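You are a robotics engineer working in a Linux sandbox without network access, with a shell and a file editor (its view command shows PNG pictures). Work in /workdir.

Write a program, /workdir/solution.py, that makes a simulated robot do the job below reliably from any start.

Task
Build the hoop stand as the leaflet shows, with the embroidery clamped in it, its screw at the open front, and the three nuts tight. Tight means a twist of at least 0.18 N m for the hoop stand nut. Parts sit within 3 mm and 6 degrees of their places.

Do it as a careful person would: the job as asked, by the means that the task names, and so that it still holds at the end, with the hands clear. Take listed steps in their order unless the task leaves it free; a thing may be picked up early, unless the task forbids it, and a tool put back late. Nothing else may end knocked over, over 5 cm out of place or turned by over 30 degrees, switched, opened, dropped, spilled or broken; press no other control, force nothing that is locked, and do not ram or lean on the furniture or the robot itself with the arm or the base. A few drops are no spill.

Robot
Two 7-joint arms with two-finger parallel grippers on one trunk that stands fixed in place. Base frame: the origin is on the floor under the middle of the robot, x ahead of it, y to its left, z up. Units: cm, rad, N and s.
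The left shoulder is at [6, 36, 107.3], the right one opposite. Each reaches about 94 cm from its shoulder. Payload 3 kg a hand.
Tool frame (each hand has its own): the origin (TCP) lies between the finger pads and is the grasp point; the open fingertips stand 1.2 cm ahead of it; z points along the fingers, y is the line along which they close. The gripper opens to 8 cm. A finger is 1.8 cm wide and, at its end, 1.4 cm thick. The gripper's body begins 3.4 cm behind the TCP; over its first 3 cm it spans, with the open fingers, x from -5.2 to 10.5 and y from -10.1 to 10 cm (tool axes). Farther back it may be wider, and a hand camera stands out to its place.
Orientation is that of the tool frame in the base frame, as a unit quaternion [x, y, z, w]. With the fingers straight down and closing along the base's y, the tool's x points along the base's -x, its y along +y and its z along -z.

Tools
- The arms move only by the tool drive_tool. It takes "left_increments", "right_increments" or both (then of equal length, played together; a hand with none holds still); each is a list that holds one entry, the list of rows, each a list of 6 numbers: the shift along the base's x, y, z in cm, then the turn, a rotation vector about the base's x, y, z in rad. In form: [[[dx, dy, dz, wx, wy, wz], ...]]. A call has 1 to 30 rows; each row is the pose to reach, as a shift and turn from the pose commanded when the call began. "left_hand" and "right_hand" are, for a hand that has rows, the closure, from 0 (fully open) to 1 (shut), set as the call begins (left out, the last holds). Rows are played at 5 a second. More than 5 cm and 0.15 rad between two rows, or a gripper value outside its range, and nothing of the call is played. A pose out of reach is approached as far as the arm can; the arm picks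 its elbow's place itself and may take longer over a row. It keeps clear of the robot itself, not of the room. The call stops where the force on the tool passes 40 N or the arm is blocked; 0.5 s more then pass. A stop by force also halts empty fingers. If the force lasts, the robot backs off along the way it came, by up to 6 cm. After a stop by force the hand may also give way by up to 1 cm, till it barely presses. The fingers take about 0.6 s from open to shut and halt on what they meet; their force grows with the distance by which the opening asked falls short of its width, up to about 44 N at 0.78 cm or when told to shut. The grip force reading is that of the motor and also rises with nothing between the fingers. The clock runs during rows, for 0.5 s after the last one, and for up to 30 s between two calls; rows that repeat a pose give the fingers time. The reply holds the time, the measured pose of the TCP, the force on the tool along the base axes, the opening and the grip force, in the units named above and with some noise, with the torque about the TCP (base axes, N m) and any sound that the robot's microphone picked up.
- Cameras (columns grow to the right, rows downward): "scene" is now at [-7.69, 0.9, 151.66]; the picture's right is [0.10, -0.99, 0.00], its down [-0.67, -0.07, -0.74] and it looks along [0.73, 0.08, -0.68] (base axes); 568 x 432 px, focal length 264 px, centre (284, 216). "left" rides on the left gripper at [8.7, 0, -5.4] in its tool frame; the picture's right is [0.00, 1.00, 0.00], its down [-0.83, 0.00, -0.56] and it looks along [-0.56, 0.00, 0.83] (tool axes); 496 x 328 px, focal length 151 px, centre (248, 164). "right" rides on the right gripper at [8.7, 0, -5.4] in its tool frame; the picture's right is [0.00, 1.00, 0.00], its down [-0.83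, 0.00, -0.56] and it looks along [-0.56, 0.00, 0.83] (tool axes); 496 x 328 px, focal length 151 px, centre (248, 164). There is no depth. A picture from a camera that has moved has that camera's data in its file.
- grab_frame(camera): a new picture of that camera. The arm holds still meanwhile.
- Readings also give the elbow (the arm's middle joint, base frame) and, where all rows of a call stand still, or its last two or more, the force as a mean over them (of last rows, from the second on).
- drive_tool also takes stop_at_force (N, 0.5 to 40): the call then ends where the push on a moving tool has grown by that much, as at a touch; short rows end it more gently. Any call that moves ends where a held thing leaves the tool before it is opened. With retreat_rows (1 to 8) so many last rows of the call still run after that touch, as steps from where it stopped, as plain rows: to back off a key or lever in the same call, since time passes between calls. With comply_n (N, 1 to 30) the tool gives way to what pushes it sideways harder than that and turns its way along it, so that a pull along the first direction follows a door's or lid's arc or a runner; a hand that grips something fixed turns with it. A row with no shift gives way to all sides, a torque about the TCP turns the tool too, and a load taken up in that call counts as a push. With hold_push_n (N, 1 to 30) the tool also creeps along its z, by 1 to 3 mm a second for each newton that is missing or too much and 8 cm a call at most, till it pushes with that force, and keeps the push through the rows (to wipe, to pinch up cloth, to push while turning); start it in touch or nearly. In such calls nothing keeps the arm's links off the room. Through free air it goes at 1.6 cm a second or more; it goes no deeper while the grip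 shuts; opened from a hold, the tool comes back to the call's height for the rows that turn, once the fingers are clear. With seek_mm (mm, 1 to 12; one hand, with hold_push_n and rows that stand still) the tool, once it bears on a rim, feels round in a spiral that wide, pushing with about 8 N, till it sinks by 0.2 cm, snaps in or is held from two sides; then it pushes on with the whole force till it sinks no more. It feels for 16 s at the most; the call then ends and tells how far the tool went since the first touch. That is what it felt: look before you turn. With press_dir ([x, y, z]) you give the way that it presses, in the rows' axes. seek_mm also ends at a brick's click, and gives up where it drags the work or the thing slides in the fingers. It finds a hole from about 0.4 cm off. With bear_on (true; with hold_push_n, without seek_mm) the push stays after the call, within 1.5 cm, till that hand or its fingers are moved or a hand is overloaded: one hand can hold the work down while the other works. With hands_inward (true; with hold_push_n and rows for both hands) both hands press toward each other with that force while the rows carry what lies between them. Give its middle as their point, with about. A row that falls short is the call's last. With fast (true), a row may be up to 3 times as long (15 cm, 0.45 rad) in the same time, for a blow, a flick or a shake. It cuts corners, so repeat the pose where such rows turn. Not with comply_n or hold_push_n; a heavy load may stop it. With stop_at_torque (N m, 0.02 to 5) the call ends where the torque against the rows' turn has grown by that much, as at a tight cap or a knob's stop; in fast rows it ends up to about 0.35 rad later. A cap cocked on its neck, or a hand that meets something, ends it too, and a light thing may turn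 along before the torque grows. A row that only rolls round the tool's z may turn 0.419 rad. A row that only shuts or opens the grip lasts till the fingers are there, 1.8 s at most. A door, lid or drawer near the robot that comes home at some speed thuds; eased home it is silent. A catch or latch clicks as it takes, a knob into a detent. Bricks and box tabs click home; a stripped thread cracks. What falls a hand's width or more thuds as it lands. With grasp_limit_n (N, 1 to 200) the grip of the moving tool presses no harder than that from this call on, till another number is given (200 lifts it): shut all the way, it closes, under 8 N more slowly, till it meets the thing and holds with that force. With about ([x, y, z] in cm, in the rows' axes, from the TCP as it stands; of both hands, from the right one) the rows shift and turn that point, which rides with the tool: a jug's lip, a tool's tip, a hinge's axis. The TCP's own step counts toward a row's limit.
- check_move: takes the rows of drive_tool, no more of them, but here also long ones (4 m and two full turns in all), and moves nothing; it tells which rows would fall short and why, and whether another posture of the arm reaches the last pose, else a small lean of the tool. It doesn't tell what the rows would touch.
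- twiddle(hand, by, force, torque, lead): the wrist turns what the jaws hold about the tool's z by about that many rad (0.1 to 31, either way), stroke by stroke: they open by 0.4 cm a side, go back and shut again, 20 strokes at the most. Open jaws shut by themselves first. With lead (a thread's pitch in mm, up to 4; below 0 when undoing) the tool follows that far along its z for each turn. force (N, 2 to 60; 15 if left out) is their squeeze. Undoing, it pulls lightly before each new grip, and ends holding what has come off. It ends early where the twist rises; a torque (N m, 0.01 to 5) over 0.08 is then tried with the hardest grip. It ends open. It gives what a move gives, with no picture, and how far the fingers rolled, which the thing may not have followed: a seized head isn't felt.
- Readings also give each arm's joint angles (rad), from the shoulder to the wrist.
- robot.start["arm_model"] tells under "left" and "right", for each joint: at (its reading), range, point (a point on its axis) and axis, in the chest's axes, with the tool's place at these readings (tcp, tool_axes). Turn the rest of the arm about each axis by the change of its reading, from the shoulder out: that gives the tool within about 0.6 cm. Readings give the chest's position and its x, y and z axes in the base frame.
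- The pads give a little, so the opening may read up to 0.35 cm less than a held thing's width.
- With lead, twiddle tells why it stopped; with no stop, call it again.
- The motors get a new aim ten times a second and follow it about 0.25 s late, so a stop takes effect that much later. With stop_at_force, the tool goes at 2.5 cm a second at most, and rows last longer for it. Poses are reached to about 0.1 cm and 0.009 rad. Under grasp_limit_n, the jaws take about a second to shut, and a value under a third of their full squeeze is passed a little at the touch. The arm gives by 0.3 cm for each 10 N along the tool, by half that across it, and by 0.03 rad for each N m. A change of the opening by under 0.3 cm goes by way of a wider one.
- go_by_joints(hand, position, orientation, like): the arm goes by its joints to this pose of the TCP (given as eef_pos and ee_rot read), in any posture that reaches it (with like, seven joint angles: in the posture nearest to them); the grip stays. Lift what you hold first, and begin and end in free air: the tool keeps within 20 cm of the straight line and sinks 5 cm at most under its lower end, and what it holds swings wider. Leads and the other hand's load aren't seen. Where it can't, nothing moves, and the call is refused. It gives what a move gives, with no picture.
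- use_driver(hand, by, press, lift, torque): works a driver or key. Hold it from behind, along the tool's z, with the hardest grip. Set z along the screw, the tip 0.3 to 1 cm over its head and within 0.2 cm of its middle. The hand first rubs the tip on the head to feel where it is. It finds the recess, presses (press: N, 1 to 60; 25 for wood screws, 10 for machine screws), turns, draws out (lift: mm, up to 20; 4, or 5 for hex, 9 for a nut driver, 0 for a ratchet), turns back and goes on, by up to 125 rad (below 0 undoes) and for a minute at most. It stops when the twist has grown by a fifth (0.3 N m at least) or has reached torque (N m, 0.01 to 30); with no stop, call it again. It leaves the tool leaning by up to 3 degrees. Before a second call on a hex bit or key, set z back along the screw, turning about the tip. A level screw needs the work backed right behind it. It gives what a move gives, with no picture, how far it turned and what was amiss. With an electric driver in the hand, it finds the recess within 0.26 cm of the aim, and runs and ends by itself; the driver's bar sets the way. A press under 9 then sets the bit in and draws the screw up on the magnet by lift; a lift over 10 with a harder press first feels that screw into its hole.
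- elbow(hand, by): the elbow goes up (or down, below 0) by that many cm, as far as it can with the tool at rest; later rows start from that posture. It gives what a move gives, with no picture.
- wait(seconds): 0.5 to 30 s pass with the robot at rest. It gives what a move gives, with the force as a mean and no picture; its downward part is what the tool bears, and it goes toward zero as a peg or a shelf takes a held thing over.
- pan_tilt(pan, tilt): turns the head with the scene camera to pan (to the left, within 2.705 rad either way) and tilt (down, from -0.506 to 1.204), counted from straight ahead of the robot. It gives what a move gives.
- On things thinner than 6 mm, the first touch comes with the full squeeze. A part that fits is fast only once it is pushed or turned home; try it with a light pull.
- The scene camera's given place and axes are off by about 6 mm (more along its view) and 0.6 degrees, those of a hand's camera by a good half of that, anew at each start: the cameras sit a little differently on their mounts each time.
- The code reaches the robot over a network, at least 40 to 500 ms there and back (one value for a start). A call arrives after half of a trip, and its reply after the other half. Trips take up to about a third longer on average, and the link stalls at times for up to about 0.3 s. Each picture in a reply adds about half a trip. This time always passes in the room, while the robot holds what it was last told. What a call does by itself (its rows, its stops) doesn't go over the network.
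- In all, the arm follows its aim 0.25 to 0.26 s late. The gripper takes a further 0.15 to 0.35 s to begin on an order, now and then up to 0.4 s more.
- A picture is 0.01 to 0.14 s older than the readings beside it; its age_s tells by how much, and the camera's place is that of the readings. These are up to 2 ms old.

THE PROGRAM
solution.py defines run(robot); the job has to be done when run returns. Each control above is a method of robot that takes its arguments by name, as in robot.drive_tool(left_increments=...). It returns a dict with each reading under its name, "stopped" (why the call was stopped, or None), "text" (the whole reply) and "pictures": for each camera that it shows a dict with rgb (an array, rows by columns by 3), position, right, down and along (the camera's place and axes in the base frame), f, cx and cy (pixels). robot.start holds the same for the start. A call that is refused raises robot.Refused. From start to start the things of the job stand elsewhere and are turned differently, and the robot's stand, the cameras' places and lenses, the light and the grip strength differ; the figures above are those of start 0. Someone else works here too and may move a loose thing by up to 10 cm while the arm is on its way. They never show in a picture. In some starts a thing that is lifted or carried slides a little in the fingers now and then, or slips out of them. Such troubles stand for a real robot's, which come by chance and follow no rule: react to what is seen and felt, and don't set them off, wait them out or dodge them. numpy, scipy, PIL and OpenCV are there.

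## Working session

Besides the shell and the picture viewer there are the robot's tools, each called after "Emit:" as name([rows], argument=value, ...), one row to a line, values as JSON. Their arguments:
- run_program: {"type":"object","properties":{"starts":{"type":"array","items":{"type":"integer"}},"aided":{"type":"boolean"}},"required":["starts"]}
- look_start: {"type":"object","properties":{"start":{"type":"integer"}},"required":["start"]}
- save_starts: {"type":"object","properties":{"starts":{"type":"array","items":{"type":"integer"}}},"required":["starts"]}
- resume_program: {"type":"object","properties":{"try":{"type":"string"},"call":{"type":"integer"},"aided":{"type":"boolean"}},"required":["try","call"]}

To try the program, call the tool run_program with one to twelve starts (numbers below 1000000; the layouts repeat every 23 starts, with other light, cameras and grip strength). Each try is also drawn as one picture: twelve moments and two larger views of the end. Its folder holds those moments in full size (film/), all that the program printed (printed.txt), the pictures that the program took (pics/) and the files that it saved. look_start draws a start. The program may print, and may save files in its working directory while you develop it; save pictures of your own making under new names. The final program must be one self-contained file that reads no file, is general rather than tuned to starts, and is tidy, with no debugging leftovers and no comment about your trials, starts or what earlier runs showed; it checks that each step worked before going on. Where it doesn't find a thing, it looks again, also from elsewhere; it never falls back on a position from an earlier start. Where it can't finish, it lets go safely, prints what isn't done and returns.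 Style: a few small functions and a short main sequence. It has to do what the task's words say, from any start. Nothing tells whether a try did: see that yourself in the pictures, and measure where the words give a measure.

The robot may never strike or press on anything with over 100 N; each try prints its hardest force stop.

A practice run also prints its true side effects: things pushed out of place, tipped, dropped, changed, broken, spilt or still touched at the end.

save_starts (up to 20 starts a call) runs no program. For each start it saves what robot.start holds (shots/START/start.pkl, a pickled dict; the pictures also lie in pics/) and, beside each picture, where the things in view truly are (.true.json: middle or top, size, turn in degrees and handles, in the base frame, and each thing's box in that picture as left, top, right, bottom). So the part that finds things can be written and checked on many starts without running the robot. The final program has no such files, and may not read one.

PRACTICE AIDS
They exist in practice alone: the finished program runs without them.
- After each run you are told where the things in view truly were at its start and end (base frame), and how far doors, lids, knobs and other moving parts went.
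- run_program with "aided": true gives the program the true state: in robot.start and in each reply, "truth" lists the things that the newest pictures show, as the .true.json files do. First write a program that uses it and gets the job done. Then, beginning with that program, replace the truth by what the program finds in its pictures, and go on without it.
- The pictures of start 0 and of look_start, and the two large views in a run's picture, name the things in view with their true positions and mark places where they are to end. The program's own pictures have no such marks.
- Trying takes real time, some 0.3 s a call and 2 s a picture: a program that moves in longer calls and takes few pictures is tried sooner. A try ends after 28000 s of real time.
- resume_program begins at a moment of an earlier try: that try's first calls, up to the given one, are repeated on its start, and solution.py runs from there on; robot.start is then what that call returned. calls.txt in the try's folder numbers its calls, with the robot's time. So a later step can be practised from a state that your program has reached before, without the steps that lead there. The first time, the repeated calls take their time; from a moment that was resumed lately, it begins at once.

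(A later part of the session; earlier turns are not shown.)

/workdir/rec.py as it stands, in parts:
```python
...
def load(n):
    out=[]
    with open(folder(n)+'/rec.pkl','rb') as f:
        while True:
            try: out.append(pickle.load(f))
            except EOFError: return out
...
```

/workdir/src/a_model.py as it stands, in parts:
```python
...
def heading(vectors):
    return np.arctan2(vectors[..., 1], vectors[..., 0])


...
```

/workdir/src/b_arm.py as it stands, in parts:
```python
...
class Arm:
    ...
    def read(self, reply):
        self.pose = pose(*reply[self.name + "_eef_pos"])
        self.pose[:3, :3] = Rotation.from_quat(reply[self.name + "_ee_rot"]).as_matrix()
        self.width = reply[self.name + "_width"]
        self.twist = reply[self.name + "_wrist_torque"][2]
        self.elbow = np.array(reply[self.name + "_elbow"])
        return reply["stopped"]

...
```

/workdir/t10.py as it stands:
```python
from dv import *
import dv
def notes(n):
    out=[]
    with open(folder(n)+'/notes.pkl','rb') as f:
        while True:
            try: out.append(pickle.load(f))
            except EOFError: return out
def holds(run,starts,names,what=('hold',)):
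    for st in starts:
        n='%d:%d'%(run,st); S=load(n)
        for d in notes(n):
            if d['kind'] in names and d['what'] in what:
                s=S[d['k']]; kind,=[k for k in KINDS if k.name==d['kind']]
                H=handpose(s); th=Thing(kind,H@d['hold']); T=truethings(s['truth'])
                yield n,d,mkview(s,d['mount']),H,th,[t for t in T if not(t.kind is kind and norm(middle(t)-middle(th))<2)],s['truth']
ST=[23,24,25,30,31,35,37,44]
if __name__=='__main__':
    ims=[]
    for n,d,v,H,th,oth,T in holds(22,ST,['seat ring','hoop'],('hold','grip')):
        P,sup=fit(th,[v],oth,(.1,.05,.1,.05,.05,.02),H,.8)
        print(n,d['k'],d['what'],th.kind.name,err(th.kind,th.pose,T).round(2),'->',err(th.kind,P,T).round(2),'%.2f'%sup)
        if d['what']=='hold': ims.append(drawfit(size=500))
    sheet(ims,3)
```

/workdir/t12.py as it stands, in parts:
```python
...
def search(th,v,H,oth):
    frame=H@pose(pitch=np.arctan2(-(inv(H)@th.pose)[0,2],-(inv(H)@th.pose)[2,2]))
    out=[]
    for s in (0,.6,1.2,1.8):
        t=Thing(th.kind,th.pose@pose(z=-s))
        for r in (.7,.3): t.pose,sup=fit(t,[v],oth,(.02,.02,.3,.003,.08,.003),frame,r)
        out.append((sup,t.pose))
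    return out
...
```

Emit:
run_program(starts=[115,116,117,118,119,122,123,125,127,129,130,132], aided=false)

```text
start 115: the program ran to its end; ended at 2980 s after 1720 calls; force stops 0; side effects: none; picture: runs/032_start115/film.png
truly, at the start (base frame, cm): hoop stand base middle [83.2, 2.7, 76.0], turned -90.0 degrees; walnut leg middle [64.8, 36.1, 81.6], turned -90.0 degrees; walnut leg middle [64.8, 31.1, 81.6], turned -90.0 degrees; walnut leg middle [64.9, 26.1, 81.6], turned -90.0 degrees; hoop seat ring middle [80.3, 36.1, 76.2], turned 80.0 degrees; beaded embroidery hoop middle [81.8, -22.3, 75.7], turned -90.0 degrees; walnut clamp disc middle [64.9, 19.4, 76.0], turned -90.0 degrees; walnut clamp disc middle [64.9, 12.8, 76.0], turned -90.0 degrees; walnut clamp disc middle [65.0, 6.2, 76.0], turned -90.0 degrees; brass spool pin middle [65.1, -16.6, 78.1], turned -90.0 degrees; purple nylon reel middle [62.9, -25.9, 76.9], turned 176.0 degrees; brass spool pin middle [65.1, -20.6, 78.1], turned -90.0 degrees; blue nylon reel middle [69.0, -19.5, 76.9], turned 101.0 degrees; hoop stand nut middle [65.0, -0.2, 75.7], turned -90.0 degrees; hoop stand nut middle [65.0, -5.8, 75.7], turned -90.0 degrees; hoop stand nut middle [63.2, -13.3, 75.7], turned -124.0 degrees
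truly, at the end (base frame, cm): hoop stand base middle [76.7, 2.6, 76.0], turned -97.0 degrees; walnut leg middle [71.2, 11.0, 82.3], turned -100.0 degrees; walnut leg middle [69.3, -4.1, 82.3], turned -100.0 degrees; walnut leg middle [83.4, 1.8, 82.3], turned 170.0 degrees; hoop seat ring middle [74.3, 3.8, 86.2], turned 23.0 degrees; beaded embroidery hoop middle [73.9, 2.9, 86.6], turned -96.0 degrees; walnut clamp disc middle [69.4, -4.1, 87.8], turned -112.0 degrees; walnut clamp disc middle [83.4, 1.8, 87.8], turned -52.0 degrees; walnut clamp disc middle [71.2, 11.0, 87.8], turned -69.0 degrees; brass spool pin middle [82.3, -7.1, 78.6], turned -98.0 degrees; blue nylon reel middle [82.3, -7.1, 78.9], turned 95.0 degrees; hoop stand nut middle [71.2, 11.0, 88.9], turned -121.0 degrees; hoop stand nut middle [83.4, 1.8, 88.9], turned -166.0 degrees; hoop stand nut middle [69.3, -4.1, 88.9], turned -123.0 degrees
Looking again: a nut does not get tight
Looking again: a nut does not get tight
Looking again: a nut does not get tight
Looking again: a nut does not get tight
Looking again: a nut does not get tight
Not done: a nut is not tight; a nut is not tight

start 116: the program ran to its end; ended at 1154 s after 490 calls; force stops 0; side effects: none; picture: runs/032_start116/film.png
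truly, at the start (base frame, cm): hoop stand base middle [83.7, -7.5, 76.0], turned -90.0 degrees; walnut leg middle [65.5, 26.0, 81.6], turned -90.0 degrees; walnut leg middle [65.5, 21.0, 81.6], turned -90.0 degrees; walnut leg middle [65.5, 16.0, 81.6], turned -90.0 degrees; hoop seat ring middle [81.5, 18.0, 77.0], turned -90.0 degrees; beaded embroidery hoop middle [82.2, -32.5, 75.7], turned -90.0 degrees; walnut clamp disc middle [65.5, 9.3, 76.0], turned -90.0 degrees; walnut clamp disc middle [65.5, 2.7, 76.0], turned -90.0 degrees; walnut clamp disc middle [65.5, -3.9, 76.0], turned -90.0 degrees; brass spool pin middle [65.5, -26.7, 78.1], turned -90.0 degrees; purple nylon reel middle [69.5, -35.9, 76.9], turned -114.0 degrees; brass spool pin middle [65.5, -30.7, 78.1], turned -90.0 degrees; blue nylon reel middle [70.9, -18.2, 76.9], turned 29.0 degrees; hoop stand nut middle [65.5, -10.3, 75.7], turned -90.0 degrees; hoop stand nut middle [65.5, -15.9, 75.7], turned -90.0 degrees; hoop stand nut middle [65.5, -21.5, 75.7], turned -90.0 degrees
truly, at the end (base frame, cm): hoop stand base middle [77.8, -4.7, 76.0], turned -92.0 degrees; walnut leg middle [65.5, 26.0, 81.6], turned -90.0 degrees; walnut leg middle [65.5, 21.0, 81.6], turned -90.0 degrees; walnut leg middle [65.5, 16.0, 81.6], turned -90.0 degrees; hoop seat ring middle [81.5, 18.0, 77.0], turned -90.0 degrees; beaded embroidery hoop middle [82.2, -32.5, 75.7], turned -90.0 degrees; walnut clamp disc middle [65.5, 9.3, 76.0], turned -90.0 degrees; walnut clamp disc middle [65.5, 2.7, 76.0], turned -90.0 degrees; walnut clamp disc middle [65.5, -3.9, 76.0], turned -90.0 degrees; brass spool pin middle [82.7, -1.8, 77.3], turned -65.0 degrees; purple nylon reel middle [69.5, -35.9, 76.9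], turned -114.0 degrees; brass spool pin middle [84.9, 4.0, 78.6], turned 148.0 degrees; blue nylon reel middle [71.3, -25.7, 76.9], turned 29.0 degrees; hoop stand nut middle [65.5, -10.3, 75.7], turned -90.0 degrees; hoop stand nut middle [65.5, -15.9, 75.7], turned -90.0 degrees; hoop stand nut middle [65.5, -21.5, 75.7], turned -90.0 degrees
uilt in; a blue reel is not built in; a leg is not built in; a leg is not built in; a leg is not built in; a seat ring is not built in; a hoop is not built in; a disc is not built in; a disc is not built in; a disc is not built in; a nut is not built in; a nut is not built in; a nut is not built in

start 117: the program ran to its end; ended at 2022 s after 919 calls; force stops 0; side effects: none; picture: runs/032_start117/film.png
truly, at the start (base frame, cm): hoop stand base middle [83.7, 2.5, 76.0], turned -90.0 degrees; walnut leg middle [65.5, 36.0, 81.6], turned -90.0 degrees; walnut leg middle [65.5, 31.0, 81.6], turned -90.0 degrees; walnut leg middle [65.5, 26.0, 81.6], turned -90.0 degrees; hoop seat ring middle [81.5, 28.0, 77.0], turned -90.0 degrees; beaded embroidery hoop middle [82.2, -22.5, 75.7], turned -90.0 degrees; walnut clamp disc middle [65.5, 19.3, 76.0], turned -90.0 degrees; walnut clamp disc middle [65.5, 12.7, 76.0], turned -90.0 degrees; walnut clamp disc middle [65.5, 6.1, 76.0], turned -90.0 degrees; brass spool pin middle [65.5, -16.7, 78.1], turned -90.0 degrees; purple nylon reel middle [68.9, -21.1, 76.9], turned -13.0 degrees; brass spool pin middle [65.5, -20.7, 78.1], turned -90.0 degrees; blue nylon reel middle [57.1, -27.1, 75.9], turned -25.0 degrees; hoop stand nut middle [65.5, -0.3, 75.7], turned -90.0 degrees; hoop stand nut middle [65.5, -5.9, 75.7], turned -90.0 degrees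; hoop stand nut middle [64.2, -12.5, 75.7], turned 14.0 degrees
truly, at the end (base frame, cm): hoop stand base middle [77.4, 1.2, 76.0], turned -87.0 degrees; walnut leg middle [70.5, 8.5, 82.3], turned -91.0 degrees; walnut leg middle [71.2, -6.8, 82.3], turned -90.0 degrees; walnut leg middle [84.0, 1.5, 82.3], turned -90.0 degrees; hoop seat ring middle [76.2, 1.1, 86.2], turned -87.0 degrees; beaded embroidery hoop middle [74.4, 1.0, 86.6], turned -86.0 degrees; walnut clamp disc middle [70.4, 8.4, 87.8], turned -87.0 degrees; walnut clamp disc middle [71.3, -6.8, 87.8], turned -57.0 degrees; walnut clamp disc middle [84.0, 1.4, 87.8], turned -72.0 degrees; blue nylon reel middle [84.6, -7.5, 78.9], turned -172.0 degrees; hoop stand nut middle [70.5, 8.5, 88.9], turned -130.0 degrees; hoop stand nut middle [84.0, 1.5, 88.9], turned -176.0 degrees; hoop stand nut middle [71.2, -6.8, 88.9], turned -69.0 degrees
Looking again: the base is not where it was
The hoop stand is built and its nuts are tight.

start 118: the program ran to its end; ended at 2288 s after 1009 calls; force stops 0; side effects: none; picture: runs/032_start118/film.png
truly, at the start (base frame, cm): hoop stand base middle [83.7, -7.5, 76.0], turned -90.0 degrees; walnut leg middle [65.5, 26.0, 81.6], turned -90.0 degrees; walnut leg middle [65.5, 21.0, 81.6], turned -90.0 degrees; walnut leg middle [65.5, 16.0, 81.6], turned -90.0 degrees; hoop seat ring middle [81.5, 18.0, 77.0], turned -90.0 degrees; beaded embroidery hoop middle [82.2, -32.5, 75.7], turned -90.0 degrees; walnut clamp disc middle [65.5, 9.3, 76.0], turned -90.0 degrees; walnut clamp disc middle [65.5, 2.7, 76.0], turned -90.0 degrees; walnut clamp disc middle [65.5, -3.9, 76.0], turned -90.0 degrees; brass spool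 pin middle [65.5, -26.7, 78.1], turned -90.0 degrees; purple nylon reel middle [60.1, -17.2, 76.9], turned -118.0 degrees; brass spool pin middle [65.5, -30.7, 78.1], turned -90.0 degrees; blue nylon reel middle [65.8, -45.1, 76.9], turned 38.0 degrees; hoop stand nut middle [65.5, -10.3, 75.7], turned -90.0 degrees; hoop stand nut middle [65.5, -15.9, 75.7], turned -90.0 degrees; hoop stand nut middle [65.5, -21.5, 75.7], turned -90.0 degrees
truly, at the end (base frame, cm): hoop stand base middle [77.8, -4.6, 76.0], turned -93.0 degrees; walnut leg middle [70.8, -11.9, 82.3], turned -97.0 degrees; walnut leg middle [71.6, 3.4, 82.3], turned -96.0 degrees; hoop seat ring middle [76.6, -4.5, 86.2], turned -93.0 degrees; beaded embroidery hoop middle [74.9, -4.5, 86.6], turned -93.0 degrees; walnut clamp disc middle [71.6, 3.4, 87.8], turned -94.0 degrees; walnut clamp disc middle [84.3, -5.0, 87.9], turned -95.0 degrees; walnut clamp disc middle [70.8, -11.8, 87.8], turned -94.0 degrees; blue nylon reel middle [84.0, -13.9, 78.9], turned 66.0 degrees; hoop stand nut middle [84.3, -5.0, 89.0], turned -92.0 degrees; hoop stand nut middle [71.6, 3.4, 88.9], turned -120.0 degrees; hoop stand nut middle [70.7, -11.8, 88.9], turned -153.0 degrees
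Looking again: the pin is not where it was
Looking again: the pin is not where it was
Looking again: the pin is not where it was
The hoop stand is built and its nuts are tight.

start 119: the program ran to its end; ended at 2044 s after 865 calls; force stops 0; side effects: none; picture: runs/032_start119/film.png
truly, at the start (base frame, cm): hoop stand base middle [83.7, 2.5, 76.0], turned -90.0 degrees; walnut leg middle [65.5, 36.0, 81.6], turned -90.0 degrees; walnut leg middle [65.5, 31.0, 81.6], turned -90.0 degrees; walnut leg middle [65.5, 26.0, 81.6], turned -90.0 degrees; hoop seat ring middle [78.3, 37.7, 76.6], turned -82.0 degrees; beaded embroidery hoop middle [83.1, -24.0, 75.7], turned 92.0 degrees; walnut clamp disc middle [65.5, 19.3, 76.0], turned -90.0 degrees; walnut clamp disc middle [65.5, 12.7, 76.0], turned -90.0 degrees; walnut clamp disc middle [65.5, 6.1, 76.0], turned -90.0 degrees; brass spool pin middle [65.5, -16.7, 78.1], turned -90.0 degrees; purple nylon reel middle [71.2, 0.1, 76.9], turned -28.0 degrees; brass spool pin middle [65.5, -20.7, 78.1], turned -90.0 degrees; blue nylon reel middle [78.0, -35.9, 76.9], turned -150.0 degrees; hoop stand nut middle [65.5, -0.3, 75.7], turned -90.0 degrees; hoop stand nut middle [65.5, -5.9, 75.7], turned -90.0 degrees; hoop stand nut middle [65.5, -11.5, 75.7], turned -90.0 degrees
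truly, at the end (base frame, cm): hoop stand base middle [77.0, 2.3, 76.0], turned -93.0 degrees; walnut leg middle [70.9, 10.2, 82.3], turned -97.0 degrees; walnut leg middle [70.2, -5.0, 82.3], turned -95.0 degrees; walnut leg middle [83.7, 2.0, 82.3], turned 174.0 degrees; hoop seat ring middle [76.0, 2.4, 86.2], turned -92.0 degrees; beaded embroidery hoop middle [74.5, 2.4, 86.6], turned -92.0 degrees; walnut clamp disc middle [70.3, -5.0, 87.8], turned -93.0 degrees; walnut clamp disc middle [83.7, 2.0, 87.8], turned -65.0 degrees; walnut clamp disc middle [70.9, 10.2, 87.8], turned -64.0 degrees; brass spool pin middle [83.3, -7.0, 78.6], turned -92.0 degrees; blue nylon reel middle [83.2, -7.0, 78.9], turned -137.0 degrees; hoop stand nut middle [70.9, 10.2, 88.9], turned -107.0 degrees; hoop stand nut middle [83.7, 2.0, 88.9], turned -152.0 degrees; hoop stand nut middle [70.2, -5.0, 88.9], turned -137.0 degrees
The hoop stand is built and its nuts are tight.

start 122: the program ran to its end; ended at 2182 s after 876 calls; force stops 0; side effects: none; picture: runs/032_start122/film.png
truly, at the start (base frame, cm): hoop stand base middle [79.8, -9.6, 76.0], turned -98.0 degrees; walnut leg middle [65.5, 26.0, 81.6], turned -90.0 degrees; walnut leg middle [65.5, 21.0, 81.6], turned -90.0 degrees; walnut leg middle [65.5, 16.0, 81.6], turned -90.0 degrees; hoop seat ring middle [78.7, 14.2, 77.0], turned 0.0 degrees; beaded embroidery hoop middle [82.2, -32.5, 75.7], turned -90.0 degrees; walnut clamp disc middle [65.5, 9.3, 76.0], turned -90.0 degrees; walnut clamp disc middle [65.5, 2.7, 76.0], turned -90.0 degrees; walnut clamp disc middle [65.5, -3.9, 76.0], turned -90.0 degrees; brass spool pin middle [65.5, -26.7, 78.1], turned -90.0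 degrees; purple nylon reel middle [61.4, -44.7, 76.9], turned -58.0 degrees; brass spool pin middle [65.5, -30.7, 78.1], turned -90.0 degrees; blue nylon reel middle [66.4, -48.6, 75.9], turned 135.0 degrees; hoop stand nut middle [64.0, -8.8, 75.7], turned -26.0 degrees; hoop stand nut middle [65.5, -15.9, 75.7], turned -90.0 degrees; hoop stand nut middle [65.5, -21.5, 75.7], turned -90.0 degrees
truly, at the end (base frame, cm): hoop stand base middle [76.8, -10.4, 76.0], turned -100.0 degrees; walnut leg middle [69.1, -16.8, 82.3], turned -103.0 degrees; walnut leg middle [71.7, -1.8, 82.3], turned -102.0 degrees; hoop seat ring middle [74.5, -9.1, 86.2], turned 20.0 degrees; beaded embroidery hoop middle [74.3, -9.9, 86.6], turned -101.0 degrees; walnut clamp disc middle [71.7, -1.8, 87.8], turned -101.0 degrees; walnut clamp disc middle [83.4, -11.5, 87.8], turned -70.0 degrees; walnut clamp disc middle [69.2, -16.8, 87.8], turned -175.0 degrees; brass spool pin middle [81.9, -20.4, 78.6], turned -85.0 degrees; blue nylon reel middle [81.9, -20.4, 78.9], turned 79.0 degrees; hoop stand nut middle [69.1, -16.8, 88.9], turned -69.0 degrees; hoop stand nut middle [83.4, -11.5, 88.9], turned -127.0 degrees; hoop stand nut middle [71.7, -1.8, 88.9], turned 160.0 degrees
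The hoop stand is built and its nuts are tight.

start 123: the program ran to its end; ended at 3317 s after 1893 calls; force stops 0; side effects: none; picture: runs/032_start123/film.png
truly, at the start (base frame, cm): hoop stand base middle [83.9, -2.7, 76.0], turned -93.0 degrees; walnut leg middle [70.5, 31.0, 81.6], turned -90.0 degrees; walnut leg middle [70.5, 26.0, 81.6], turned -90.0 degrees; walnut leg middle [70.5, 21.0, 81.6], turned -90.0 degrees; hoop seat ring middle [86.9, 26.8, 76.5], turned -84.0 degrees; beaded embroidery hoop middle [87.2, -27.5, 75.7], turned -90.0 degrees; walnut clamp disc middle [70.5, 14.3, 76.0], turned -90.0 degrees; walnut clamp disc middle [70.5, 7.7, 76.0], turned -90.0 degrees; walnut clamp disc middle [70.5, 1.1, 76.0], turned -90.0 degrees; brass spool pin middle [70.5, -21.7, 78.1], turned -90.0 degrees; purple nylon reel middle [81.1, -39.9, 76.9], turned 83.0 degrees; brass spool pin middle [70.5, -25.7, 78.1], turned -90.0 degrees; blue nylon reel middle [75.2, -43.6, 75.3], turned 170.0 degrees; hoop stand nut middle [70.5, -5.3, 75.7], turned -90.0 degrees; hoop stand nut middle [70.5, -10.9, 75.7], turned -90.0 degrees; hoop stand nut middle [70.5, -16.5, 75.7], turned -90.0 degrees
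truly, at the end (base frame, cm): hoop stand base middle [83.0, -2.1, 76.0], turned -98.0 degrees; walnut leg middle [75.5, -8.8, 82.3], turned -102.0 degrees; walnut leg middle [77.7, 6.3, 82.3], turned -101.0 degrees; walnut leg middle [89.7, -3.1, 82.3], turned -102.0 degrees; hoop seat ring middle [82.0, -2.0, 86.2], turned -98.0 degrees; beaded embroidery hoop middle [80.5, -1.7, 86.6], turned -98.0 degrees; walnut clamp disc middle [77.7, 6.2, 87.8], turned -53.0 degrees; walnut clamp disc middle [89.7, -3.1, 87.8], turned -73.0 degrees; walnut clamp disc middle [75.6, -8.8, 87.8], turned -68.0 degrees; blue nylon reel middle [88.4, -11.9, 78.9], turned -103.0 degrees; hoop stand nut middle [75.5, -8.8, 88.9], turned -106.0 degrees; hoop stand nut middle [89.7, -3.1, 89.1], turned -8.0 degrees; hoop stand nut middle [77.7, 6.3, 88.9], turned -150.0 degrees
Looking again: the hoop is not where it was
Looking again: a nut does not get tight
Looking again: a nut does not get tight
Looking again: a nut does not get tight
Looking again: a nut does not get tight
Looking again: a nut does not get tight
Not done: a nut is not tight

start 125: the program ran to its end; ended at 2031 s after 952 calls; force stops 0; side effects: none; picture: runs/032_start125/film.png
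truly, at the start (base frame, cm): hoop stand base middle [83.7, -2.5, 76.0], turned -90.0 degrees; walnut leg middle [65.5, 31.0, 81.6], turned -90.0 degrees; walnut leg middle [65.5, 26.0, 81.6], turned -90.0 degrees; walnut leg middle [65.5, 21.0, 81.6], turned -90.0 degrees; hoop seat ring middle [80.2, 31.6, 76.5], turned -93.0 degrees; beaded embroidery hoop middle [82.2, -27.5, 75.7], turned -90.0 degrees; walnut clamp disc middle [65.5, 14.3, 76.0], turned -90.0 degrees; walnut clamp disc middle [65.5, 7.7, 76.0], turned -90.0 degrees; walnut clamp disc middle [65.5, 1.1, 76.0], turned -90.0 degrees; brass spool pin middle [65.5, -21.7, 78.1], turned -90.0 degrees; purple nylon reel middle [82.2, -39.7, 76.9], turned 48.0 degrees; brass spool pin middle [65.5, -25.7, 78.1], turned -90.0 degrees; blue nylon reel middle [57.5, -18.4, 75.9], turned -85.0 degrees; hoop stand nut middle [65.5, -5.3, 75.7], turned -90.0 degrees; hoop stand nut middle [65.5, -10.9, 75.7], turned -90.0 degrees; hoop stand nut middle [63.7, -15.5, 75.7], turned -4.0 degrees
truly, at the end (base frame, cm): hoop stand base middle [78.1, -2.6, 76.0], turned -93.0 degrees; walnut leg middle [71.2, -9.8, 82.3], turned -96.0 degrees; walnut leg middle [72.0, 5.4, 82.3], turned -96.0 degrees; walnut leg middle [84.8, -2.9, 82.4], turned -96.0 degrees; hoop seat ring middle [77.0, -2.4, 86.2], turned -93.0 degrees; beaded embroidery hoop middle [75.4, -2.3, 86.6], turned -92.0 degrees; walnut clamp disc middle [71.9, 5.4, 87.8], turned -78.0 degrees; walnut clamp disc middle [84.7, -2.9, 87.8], turned -65.0 degrees; walnut clamp disc middle [71.3, -9.8, 87.8], turned -93.0 degrees; blue nylon reel middle [84.4, -11.8, 78.9], turned -88.0 degrees; hoop stand nut middle [71.2, -9.8, 88.9], turned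 -93.0 degrees; hoop stand nut middle [84.8, -2.9, 89.0], turned -119.0 degrees; hoop stand nut middle [72.0, 5.4, 88.9], turned -21.0 degrees
The hoop stand is built and its nuts are tight.

start 127: the program ran to its end; ended at 905 s after 417 calls; force stops 0; side effects: none; picture: runs/032_start127/film.png
truly, at the start (base frame, cm): hoop stand base middle [79.4, 15.4, 76.0], turned 80.0 degrees; walnut leg middle [65.5, 46.0, 81.6], turned -90.0 degrees; walnut leg middle [65.5, 41.0, 81.6], turned -90.0 degrees; walnut leg middle [65.5, 36.0, 81.6], turned -90.0 degrees; hoop seat ring middle [79.9, 46.0, 76.5], turned 25.0 degrees; beaded embroidery hoop middle [81.6, -10.7, 75.7], turned -98.0 degrees; walnut clamp disc middle [65.5, 29.3, 76.0], turned -90.0 degrees; walnut clamp disc middle [65.5, 22.7, 76.0], turned -90.0 degrees; walnut clamp disc middle [65.5, 16.1, 76.0], turned -90.0 degrees; brass spool pin middle [65.5, -6.7, 78.1], turned -90.0 degrees; purple nylon reel middle [64.6, -18.5, 76.9], turned 129.0 degrees; brass spool pin middle [65.5, -10.7, 78.1], turned -90.0 degrees; blue nylon reel middle [76.9, -29.9, 75.3], turned 9.0 degrees; hoop stand nut middle [65.5, 9.7, 75.7], turned -90.0 degrees; hoop stand nut middle [65.5, 4.1, 75.7], turned -90.0 degrees; hoop stand nut middle [65.5, -1.5, 75.7], turned -90.0 degrees
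truly, at the end (base frame, cm): hoop stand base middle [79.4, 15.4, 76.0], turned 81.0 degrees; walnut leg middle [72.8, 16.6, 82.3], turned -100.0 degrees; walnut leg middle [87.1, 21.9, 82.3], turned -100.0 degrees; walnut leg middle [84.6, 6.9, 82.3], turned 170.0 degrees; hoop seat ring middle [82.2, 15.8, 86.2], turned -39.0 degrees; beaded embroidery hoop middle [81.6, -10.7, 75.7], turned -98.0 degrees; walnut clamp disc middle [65.5, 29.3, 76.0], turned -90.0 degrees; walnut clamp disc middle [65.5, 22.7, 76.0], turned -90.0 degrees; walnut clamp disc middle [65.5, 16.1, 76.0], turned -90.0 degrees; brass spool pin middle [74.3, 25.4, 78.6], turned -84.0 degrees; purple nylon reel middle [71.4, 7.7, 78.9], turned 150.0 degrees; brass spool pin middle [71.4, 7.7, 78.6], turned -69.0 degrees; blue nylon reel middle [74.3, 25.4, 78.9], turned -115.0 degrees; hoop stand nut middle [65.5, 9.7, 75.7], turned -90.0 degrees; hoop stand nut middle [65.5, 4.1, 75.7], turned -90.0 degrees; hoop stand nut middle [65.5, -1.5, 75.7], turned -90.0 degrees
g again: the hoop is not where it was
Looking again: the hoop is not where it was
Looking again: the hoop is not where it was
Not done: a hoop is not built in; a disc is not built in; a disc is not built in; a disc is not built in; a nut is not built in; a nut is not built in; a nut is not built in

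start 129: the program ran to its end; ended at 1918 s after 927 calls; force stops 0; side effects: none; picture: runs/032_start129/film.png
truly, at the start (base frame, cm): hoop stand base middle [88.7, -7.5, 76.0], turned -90.0 degrees; walnut leg middle [70.5, 26.0, 81.6], turned -90.0 degrees; walnut leg middle [70.5, 21.0, 81.6], turned -90.0 degrees; walnut leg middle [70.5, 16.0, 81.6], turned -90.0 degrees; hoop seat ring middle [84.1, 22.2, 77.0], turned -94.0 degrees; beaded embroidery hoop middle [87.2, -32.5, 75.7], turned -90.0 degrees; walnut clamp disc middle [70.5, 9.3, 76.0], turned -90.0 degrees; walnut clamp disc middle [70.5, 2.7, 76.0], turned -90.0 degrees; walnut clamp disc middle [70.5, -3.9, 76.0], turned -90.0 degrees; brass spool pin middle [70.5, -26.7, 78.1], turned -90.0 degrees; purple nylon reel middle [77.1, -11.2, 76.9], turned 82.0 degrees; brass spool pin middle [70.5, -30.7, 78.1], turned -90.0 degrees; blue nylon reel middle [65.8, -36.6, 76.9], turned 52.0 degrees; hoop stand nut middle [70.5, -10.3, 75.7], turned -90.0 degrees; hoop stand nut middle [70.5, -15.9, 75.7], turned -90.0 degrees; hoop stand nut middle [70.5, -21.5, 75.7], turned -90.0 degrees
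truly, at the end (base frame, cm): hoop stand base middle [82.4, -12.8, 76.0], turned -90.0 degrees; walnut leg middle [75.8, -20.4, 82.3], turned -91.0 degrees; walnut leg middle [75.9, -5.1, 82.3], turned -90.0 degrees; walnut leg middle [89.1, -12.8, 82.3], turned -92.0 degrees; hoop seat ring middle [81.3, -12.7, 86.2], turned -90.0 degrees; beaded embroidery hoop middle [79.8, -12.7, 86.6], turned -90.0 degrees; walnut clamp disc middle [75.9, -20.3, 87.8], turned -90.0 degrees; walnut clamp disc middle [76.0, -5.0, 87.8], turned -14.0 degrees; walnut clamp disc middle [89.0, -12.7, 87.8], turned -60.0 degrees; brass spool pin middle [89.1, -3.8, 78.6], turned 30.0 degrees; purple nylon reel middle [89.2, -3.8, 78.9], turned -171.0 degrees; hoop stand nut middle [76.0, -5.1, 88.9], turned 35.0 degrees; hoop stand nut middle [67.2, -35.5, 75.7], turned -105.0 degrees; hoop stand nut middle [89.1, -12.8, 89.5], turned -106.0 degrees
art has slipped out of the fingers
Looking again: the nut is not in its place
Looking again: the nut does not go onto its stud
Looking again: the nut does not go onto its stud
Looking again: the nut does not go onto its stud
Not done: a nut is not built in; a nut is not built in; a nut is not tight

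start 130: the program ran to its end; ended at 1404 s after 633 calls; force stops 0; side effects: none; picture: runs/032_start130/film.png
truly, at the start (base frame, cm): hoop stand base middle [88.1, 12.5, 76.0], turned -89.0 degrees; walnut leg middle [69.5, 45.9, 81.6], turned -89.0 degrees; walnut leg middle [69.6, 40.9, 81.6], turned -89.0 degrees; walnut leg middle [69.6, 35.9, 81.6], turned -89.0 degrees; hoop seat ring middle [83.1, 50.4, 76.3], turned -85.0 degrees; beaded embroidery hoop middle [86.8, -12.5, 75.7], turned -89.0 degrees; walnut clamp disc middle [69.7, 29.2, 76.0], turned -89.0 degrees; walnut clamp disc middle [69.8, 22.6, 76.0], turned -89.0 degrees; walnut clamp disc middle [69.8, 16.0, 76.0], turned -89.0 degrees; brass spool pin middle [70.1, -6.8, 78.1], turned -89.0 degrees; purple nylon reel middle [65.8, -24.1, 76.9], turned -156.0 degrees; brass spool pin middle [70.1, -10.8, 78.1], turned -89.0 degrees; blue nylon reel middle [70.8, -30.1, 75.9], turned -73.0 degrees; hoop stand nut middle [69.9, 9.6, 75.7], turned -89.0 degrees; hoop stand nut middle [70.0, 4.0, 75.7], turned -89.0 degrees; hoop stand nut middle [70.0, -1.6, 75.7], turned -89.0 degrees
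truly, at the end (base frame, cm): hoop stand base middle [82.1, 15.9, 76.0], turned -91.0 degrees; walnut leg middle [75.6, 23.5, 82.3], turned -90.0 degrees; walnut leg middle [75.5, 8.3, 82.3], turned -93.0 degrees; walnut leg middle [88.8, 15.8, 82.3], turned 179.0 degrees; hoop seat ring middle [80.9, 15.9, 86.2], turned -91.0 degrees; beaded embroidery hoop middle [79.4, 16.0, 86.6], turned -90.0 degrees; walnut clamp disc middle [75.6, 8.3, 87.8], turned 134.0 degrees; walnut clamp disc middle [88.8, 15.7, 87.8], turned -106.0 degrees; walnut clamp disc middle [67.4, -16.5, 75.4], turned -120.0 degrees; blue nylon reel middle [88.8, 6.7, 78.9], turned -118.0 degrees; hoop stand nut middle [69.9, 9.6, 75.7], turned -89.0 degrees; hoop stand nut middle [70.0, 4.0, 75.7], turned -89.0 degrees; hoop stand nut middle [70.0, -1.6, 75.7], turned -89.0 degrees
c is not where it was
Looking again: the disc is not where it was
Looking again: the disc is not where it was
Looking again: the disc is not where it was
Looking again: the disc is not where it was
Not done: a disc is not built in; a nut is not built in; a nut is not built in; a nut is not built in

start 132: the program ran to its end; ended at 2038 s after 871 calls; force stops 0; side effects: none; picture: runs/032_start132/film.png
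truly, at the start (base frame, cm): hoop stand base middle [83.7, 2.5, 76.0], turned -90.0 degrees; walnut leg middle [65.5, 36.0, 81.6], turned -90.0 degrees; walnut leg middle [65.5, 31.0, 81.6], turned -90.0 degrees; walnut leg middle [65.5, 26.0, 81.6], turned -90.0 degrees; hoop seat ring middle [80.4, 30.9, 76.7], turned 165.0 degrees; beaded embroidery hoop middle [82.2, -22.5, 75.7], turned -90.0 degrees; walnut clamp disc middle [65.5, 19.3, 76.0], turned -90.0 degrees; walnut clamp disc middle [65.5, 12.7, 76.0], turned -90.0 degrees; walnut clamp disc middle [65.5, 6.1, 76.0], turned -90.0 degrees; brass spool pin middle [65.5, -16.7, 78.1], turned -90.0 degrees; purple nylon reel middle [60.5, -19.8, 76.9], turned 158.0 degrees; brass spool pin middle [65.5, -20.7, 78.1], turned -90.0 degrees; blue nylon reel middle [69.7, -19.3, 76.9], turned 59.0 degrees; hoop stand nut middle [65.5, -0.3, 75.7], turned -90.0 degrees; hoop stand nut middle [65.5, -5.9, 75.7], turned -90.0 degrees; hoop stand nut middle [64.3, -13.3, 75.7], turned 145.0 degrees
truly, at the end (base frame, cm): hoop stand base middle [77.7, 2.4, 76.0], turned -92.0 degrees; walnut leg middle [71.5, 10.2, 82.3], turned -95.0 degrees; walnut leg middle [71.1, -5.0, 82.4], turned -93.0 degrees; walnut leg middle [84.4, 2.2, 82.3], turned 175.0 degrees; hoop seat ring middle [75.2, 1.6, 86.2], turned 149.0 degrees; beaded embroidery hoop middle [75.0, 2.5, 86.6], turned -91.0 degrees; walnut clamp disc middle [71.1, -5.0, 87.8], turned -91.0 degrees; walnut clamp disc middle [84.4, 2.2, 87.8], turned -77.0 degrees; walnut clamp disc middle [71.5, 10.2, 87.8], turned -47.0 degrees; brass spool pin middle [84.2, -6.8, 78.6], turned -92.0 degrees; blue nylon reel middle [84.3, -6.8, 78.9], turned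 57.0 degrees; hoop stand nut middle [71.5, 10.2, 88.9], turned -105.0 degrees; hoop stand nut middle [84.5, 2.2, 88.9], turned -151.0 degrees; hoop stand nut middle [71.1, -5.0, 88.9], turned 73.0 degrees
The hoop stand is built and its nuts are tight.
```

```bash
cd /workdir; cat > tw.py <<'P'
import sys,re,numpy as np
run=int(sys.argv[1])
for s in sys.argv[2].split(','):
    L=open(f'runs/{run:03d}_start{s}/log.txt').read().split('\n')
    i=[k for k,l in enumerate(L) if 'step nut [0.00' in l][0]
    out=[]
    for l in L[i:]:
        if l.startswith('Looking'): out.append('|'+l[15:]); break
        if ' strokes ' in l: out.append('\n  '+l[:4]+re.sub(' +',' ',l.split('strokes')[1])[:52])
        if 'track base' in l: out.append(l.split('base')[1].split('moved')[0]+'\n     ')
        m=re.search(r'stroke (\S+) .*twist (\S+) .* w (\S+) ',l)
        if m: out.append(('/' if m[1]=='0.03' else '')+'%d'%(round(100*float(m[2]))))
    print('==',s,' '.join(out))
P
python3 tw.py 32 115,117,118,119,123,125
```

```text
== 115 
   727 left [70.46 10.1 90.28 1.05 0. 0. ] 2.6179938779914  [76.80 2.48 74.98] 
      /7 4 7 1 7 8 10 11 12 10 13 15 14 11 10 6 5 7 4 6 2 2 9 13 13 16 21 22 15 20 28 17 18 21 16 19 18 17 13 19 10 11 7 6 8 3 3 7 15 15 21 24 19 19 17 14 16 14 13 12 8 7 5 4 3 5 10 11 10 25 20 24 23 15 17 19 11 3 10 9 8 8 5 0 -4 11 17 |a nut does not get tight
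== 117 
   754 left [70.54 8.36 90.3 1.05 0. 0. ] 2.61799387799149  [77.40 1.17 75.00] 
      /7 6 11 8 5 14 14 6 13 11 20 15 18 18 17 23 27 24 
   782 right [71.38 -6.8 89.72 1.57 0. 0. ] 2.617993877991  [77.53 1.17 75.00] 
      /4 5 8 12 13 -2 17 14 7 13 20 15 21 19 24 23 27 
   811 left [84.25 1.54 90.02 0.26 -0.6 0. ] 1.30899693899  [77.40 1.16 75.00] 
      /9 12 -1 4 7 16 16 21 18 18 26 28 23 
   835 left [70.51 8.41 89.72 1.05 0. 0. ] 2.6179938779914  [77.39 1.18 75.00] 
      /28 26 18 22 15 15 15 12 7 8 3 13 15 24 31 29 
   861 right [71.36 -6.79 89.72 1.57 0. 0. ] 2.61799387799  [77.40 1.23 75.00] 
      /24 21 18 18 21 11 15 11 4 7 -8 4 13 24 29 26 
   890 left [84.13 1.54 90.02 0.26 -0.6 0. ] 1.30899693899  [77.28 1.16 75.00] 
      /24 22 19 24 19 11 14 10 7 1 3 9 13 24 34 32
== 118 
   861 right [ 70.98 -11.83 90.3 1.31 0. 0. ] 2.6179938779  [77.71 -4.46 75.00] 
      /0 4 8 7 13 11 6 11 14 12 14 15 17 20 21 22 24 32 
   890 left [71.53 3.4 89.72 1.05 0. 0. ] 2.61799387799149  [77.62 -4.51 75.00] 
      /3 9 6 7 9 4 5 5 8 13 9 14 8 15 12 10 9 17 17 16 18 19 23 20 28 26 
   927 right [84.35 -4.77 90. 1.05 -0.45 0. ] 1.3089969389  [77.66 -4.48 75.00] 
      /14 7 9 3 20 22 24 27 
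   948 right [ 70.92 -11.87 89.72 1.31 0. 0. ] 2.617993877  [77.69 -4.51 75.00] 
      /24 29 30 
   962 left [71.56 3.39 89.72 1.05 0. 0. ] 2.6179938779914  [77.62 -4.52 75.00] 
      /19 15 13 4 2 8 11 20 27 27 
   983 right [84.34 -4.81 90. 1.05 -0.45 0. ] 1.3089969389  [77.66 -4.53 75.00] 
      /17 12 6 7 3 9 6 18 20 29 36
== 119 
   732 left [70.92 10.08 90.29 1.05 0. 0. ] 2.617993877991  [77.17 2.30 74.99] 
      /9 4 7 11 9 9 13 12 13 16 16 22 18 24 18 21 27 25 
   760 right [70.51 -5.15 89.71 1.57 0. 0. ] 2.61799387799  [77.17 2.36 74.99] 
      /0 2 3 3 1 5 -2 3 2 -1 3 1 8 4 5 5 10 4 2 10 12 7 11 13 11 15 14 24 17 16 20 22 23 23 28 
   808 left [83.9 2.19 89.99 0.26 -0.45 0. ] 1.30899693899  [77.13 2.27 74.99] 
      /20 29 27 
   822 left [70.86 10.06 89.71 1.05 0. 0. ] 2.617993877991  [77.04 2.31 74.99] 
      /26 17 34 
   835 left [70.23 -5.02 89.71 1.05 0. 0. ] 2.617993877991  [77.03 2.33 74.99] 
      /34 27 26 
   849 left [83.76 2.04 89.99 0.26 -0.45 0. ] 1.3089969389  [77.02 2.31 74.99] 
      /19 30 28
== 123 
   823 right [75.16 -8.91 90.3 1.57 0. 0. ] 2.617993877991  [82.17 -1.75 75.00] 
      /6 11 6 8 12 13 9 7 6 9 12 10 11 7 15 7 9 11 14 17 17 16 23 20 23 21 28 29 
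   862 left [76.25 6.31 89.72 1.05 0. 0. ] 2.6179938779914  [82.12 -1.75 75.00] 
      /6 8 11 8 10 12 13 19 11 12 13 19 16 21 24 24 28 
   890 right [88.84 -2.21 90.36 3.67 0.9 0. ] 0.5235987755  [82.14 -1.79 75.00] 
      /4 0 5 4 2 1 3 1 0 -1 1 4 0 3 4 6 2 /2 2 2 2 0 2 0 4 2 1 0 0 1 4 2 2 -1 /2 3 1 5 2 4 1 2 0 1 0 3 0 1 0 4 2 /2 5 2 5 4 3 4 3 3 4 2 5 2 5 -3 5 6 /-3 -1 4 -1 5 1 3 4 2 6 2 2 2 1 4 3 5 |a nut does not get tight
== 125 
   727 right [71.19 -9.87 90.29 1.57 0. 0. ] 2.61799387799  [77.83 -2.41 74.99] 
      /2 -2 8 4 8 2 8 5 10 12 12 13 10 13 13 11 20 8 20 13 18 20 24 25 25 
   763 left [71.52 5.34 89.71 1.05 0. 0. ] 2.6179938779914  [77.79 -2.43 74.99] 
      /6 12 7 8 9 11 11 10 13 17 14 16 19 21 21 23 21 26 22 20 21 14 18 15 15 11 11 11 3 6 8 1 1 11 14 18 30 22 27 
   813 right [84.52 -2.54 90. 1.05 -0.6 -0. ] 1.3089969389  [77.91 -2.42 74.99] 
      /-7 11 4 20 18 14 29 28 23 
   834 right [71.28 -9.91 89.71 1.57 0. 0. ] 2.61799387799  [78.06 -2.44 74.99] 
      /4 0 5 -1 6 16 18 22 22 26 19 15 21 12 17 10 13 8 6 9 1 2 -1 3 11 15 17 24 27 21 11 20 15 13 10 11 10 12 9 5 6 -6 4 13 17 27 24 25 
   893 left [71.86 5.41 89.71 1.05 0. 0. ] 2.6179938779914  [78.00 -2.48 74.99] 
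      /8 20 24 26 22 24 20 18 14 8 17 15 11 12 3 3 -2 2 7 18 25 29 27 
   927 right [84.72 -2.72 90. 1.05 -0.6 -0. ] 1.3089969389  [78.07 -2.48 74.99] 
      /7 6 4 -4 -1 10 18 19 30 20 28
```

```bash
cd /workdir; for s in 115 117 118 119 122 123 125 132; do echo "== $s"; python3 - $s <<'P'
import sys,re
from t13 import *
s=sys.argv[1]; n=0; o=''
for l in open(f'runs/032_start{s}/log.txt'):
    if ' strokes ' in l: n=0
    if ' stroke ' in l:
        n+=float(l.split()[4])
        if 'STOP' in l: o+=' %.1f'%n
    if 'step nut [0.00' in l: break
st=[d for d in notes('32:'+s) if d['what']=='state']
print(o,[(d['n'],round(np.degrees(heading(d['state'][0][1][1][:3,0])),1)) for d in st[:1]+st[14:]])
P
done
```

```text
== 115
 39.3 39.3 39.3 [(67, np.float64(-0.4)), (385, np.float64(-0.3)), (407, np.float64(-0.5)), (727, np.float64(-0.6)), (868, np.float64(-0.5)), (882, np.float64(-0.4)), (1144, np.float64(-4.1)), (1158, np.float64(-3.9)), (1428, np.float64(-6.7)), (1442, np.float64(-6.6)), (1583, np.float64(-6.8)), (1597, np.float64(-6.6))]
== 117
 38.0 39.3 39.3 [(105, np.float64(3.4)), (415, np.float64(3.3)), (436, np.float64(3.3)), (754, np.float64(3.4))]
== 118
 39.3 39.3 39.3 [(64, np.float64(-2.0)), (457, np.float64(-2.0)), (476, np.float64(-2.0)), (500, np.float64(-2.1)), (520, np.float64(-2.1)), (540, np.float64(-2.1)), (861, np.float64(-2.0))]
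== 119
 39.3 39.3 39.3 [(82, np.float64(-0.6)), (389, np.float64(-0.8)), (410, np.float64(-0.8)), (732, np.float64(-1.5))]
== 122
 37.7 39.3 39.3 [(93, np.float64(-8.4)), (415, np.float64(-8.3)), (435, np.float64(-8.3)), (726, np.float64(-8.4))]
== 123
 12.0 39.3 39.3 [(64, np.float64(-3.9)), (487, np.float64(-4.0)), (509, np.float64(-3.9)), (529, np.float64(-4.0)), (823, np.float64(-4.0)), (1054, np.float64(-4.1)), (1071, np.float64(-4.2)), (1281, np.float64(-5.6)), (1298, np.float64(-5.8)), (1502, np.float64(-6.4)), (1519, np.float64(-6.5)), (1719, np.float64(-6.9)), (1736, np.float64(-7.0))]
== 125
 39.3 39.3 39.3 [(66, np.float64(-1.1)), (384, np.float64(-1.3)), (405, np.float64(-1.4)), (727, np.float64(-1.3))]
== 132
 38.0 39.3 39.3 [(66, np.float64(-0.4)), (367, np.float64(-0.5)), (388, np.float64(-0.6)), (706, np.float64(-0.3))]
```

```bash
cd /workdir; grep -e "STOP" -e Looking -e " strokes " runs/032_start123/log.txt | cut -c1-110 | sed -n 1,40p; python3 - <<'P'
from t13 import *
for s in (115,116,117,118,119,122,123,125,127,129,130,132):
    print(s,max(x['last'][x['cam']+'_grip_force'] for x in load('32:%d'%s)),end='; ')
P
```

```text
Looking again: the hoop is not where it was
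 529  1226s p115 strokes right [88.84 -2.25 90.59  3.67  0.75  0.  ] 0.5235987755982988
 651 STOP stopped in row 2 (right hand): the torque grew by the amount asked; the commanded pose is now the me
 651  1424s p117 stroke 0.52 [88.83 -2.22 90.38] twist -0.03 f [ 0.7 -1.9 -0.1] w 2.45 None  STOP 
 653  1428s p117 strokes left [76.21  6.28 90.3   1.05  0.    0.  ] 2.617993877991494
 737 STOP stopped in row 9 (left hand): the torque grew by the amount asked; the commanded pose is now the mea
 737  1631s p119 stroke 2.62 [76.13 6.25 89.75] twist -0.08 f [ 0.6 -0.1  0.1] w 2.43 None  STOP 
 739  1635s p119 strokes right [75.12 -8.94 90.3   1.57  0.    0.  ] 2.617993877991494
 821 STOP stopped in row 8 (right hand): the torque grew by the amount asked; the commanded pose is now the me
 821  1832s p121 stroke 2.62 [75.12 -8.92 89.71] twist -0.04 f [-1.7 -0.3  0.3] w 2.5 None  STOP 
 823  1837s p121 strokes right [75.16 -8.91 90.3   1.57  0.    0.  ] 2.617993877991494
 862  1879s p123 strokes left [76.25  6.31 89.72  1.05  0.    0.  ] 2.617993877991494
 890  1918s p125 strokes right [88.84 -2.21 90.36  3.67  0.9   0.  ] 0.5235987755982988
Looking again: a nut does not get tight
1054  2128s p141 strokes right [88.88 -2.31 90.36  3.67  0.9   0.  ] 0.5235987755982988
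1069 STOP stopped in row 2 (right hand): the torque grew by the amount asked; the commanded pose is now the me
1069  2157s p143 stroke 0.52 [88.86 -2.31 90.42] twist -0.04 f [-0.5  0.5 -0.7] w 2.47 None  STOP 
1071  2161s p143 strokes right [75.18 -8.94 89.72  1.57  0.    0.  ] 2.617993877991494
1101  2201s p145 strokes left [76.48  6.21 89.72  1.05  0.    0.  ] 2.617993877991494
1116  2231s p147 strokes right [88.97 -2.45 90.35  3.67  0.9   0.  ] 0.5235987755982988
Looking again: a nut does not get tight
1281  2452s p163 strokes right [89.04 -2.52 90.35  3.67  0.9   0.  ] 0.5235987755982988
1296 STOP stopped in row 2 (right hand): the torque grew by the amount asked; the commanded pose is now the me
1296  2481s p165 stroke 0.52 [89.12 -2.53 90.34] twist -0.02 f [ 0.3 -0.6  2.2] w 2.46 None  STOP 
1298  2485s p165 strokes right [75.22 -8.78 89.72  1.57  0.    0.  ] 2.617993877991494
1318  2518s p167 strokes left [76.88  6.34 89.72  1.05  0.    0.  ] 2.617993877991494
1335  2547s p169 strokes right [89.14 -2.66 90.34  3.67  0.9   0.  ] 0.5235987755982988
Looking again: a nut does not get tight
1502  2762s p185 strokes right [89.28 -2.73 90.34  3.67  0.9   0.  ] 0.5235987755982988
1517 STOP stopped in row 2 (right hand): the torque grew by the amount asked; the commanded pose is now the me
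1517  2790s p187 stroke 0.52 [89.28 -2.68 90.37] twist -0.05 f [-0.6 -0.8  1.1] w 2.46 None  STOP 
1519  2795s p187 strokes right [75.3  -8.82 89.72  1.57  0.    0.  ] 2.617993877991494
1539  2827s p189 strokes left [77.21  6.32 89.72  1.31  0.    0.  ] 2.617993877991494
1555  2858s p191 strokes right [89.39 -2.86 90.33  3.67  0.9   0.  ] 0.5235987755982988
Looking again: a nut does not get tight
1719  3071s p207 strokes right [89.42 -2.9  90.33  3.67  0.9   0.  ] 0.5235987755982988
1734 STOP stopped in row 2 (right hand): the torque grew by the amount asked; the commanded pose is now the me
1734  3100s p209 stroke 0.52 [89.45 -2.88 90.41] twist -0.1 f [-0.2 -1.8  0.6] w 2.46 None  STOP 
1736  3104s p209 strokes right [75.47 -8.89 89.72  1.57  0.    0.  ] 2.617993877991494
1755  3140s p211 strokes left [77.47  6.23 89.72  1.31  0.    0.  ] 2.617993877991494
115 21.6; 116 24.5; 117 38.6; 118 30.5; 119 33.4; 122 36.4; 123 43.5; 125 27.5; 127 37.5; 129 33.7; 130 21.6; 132 32.5; 
```

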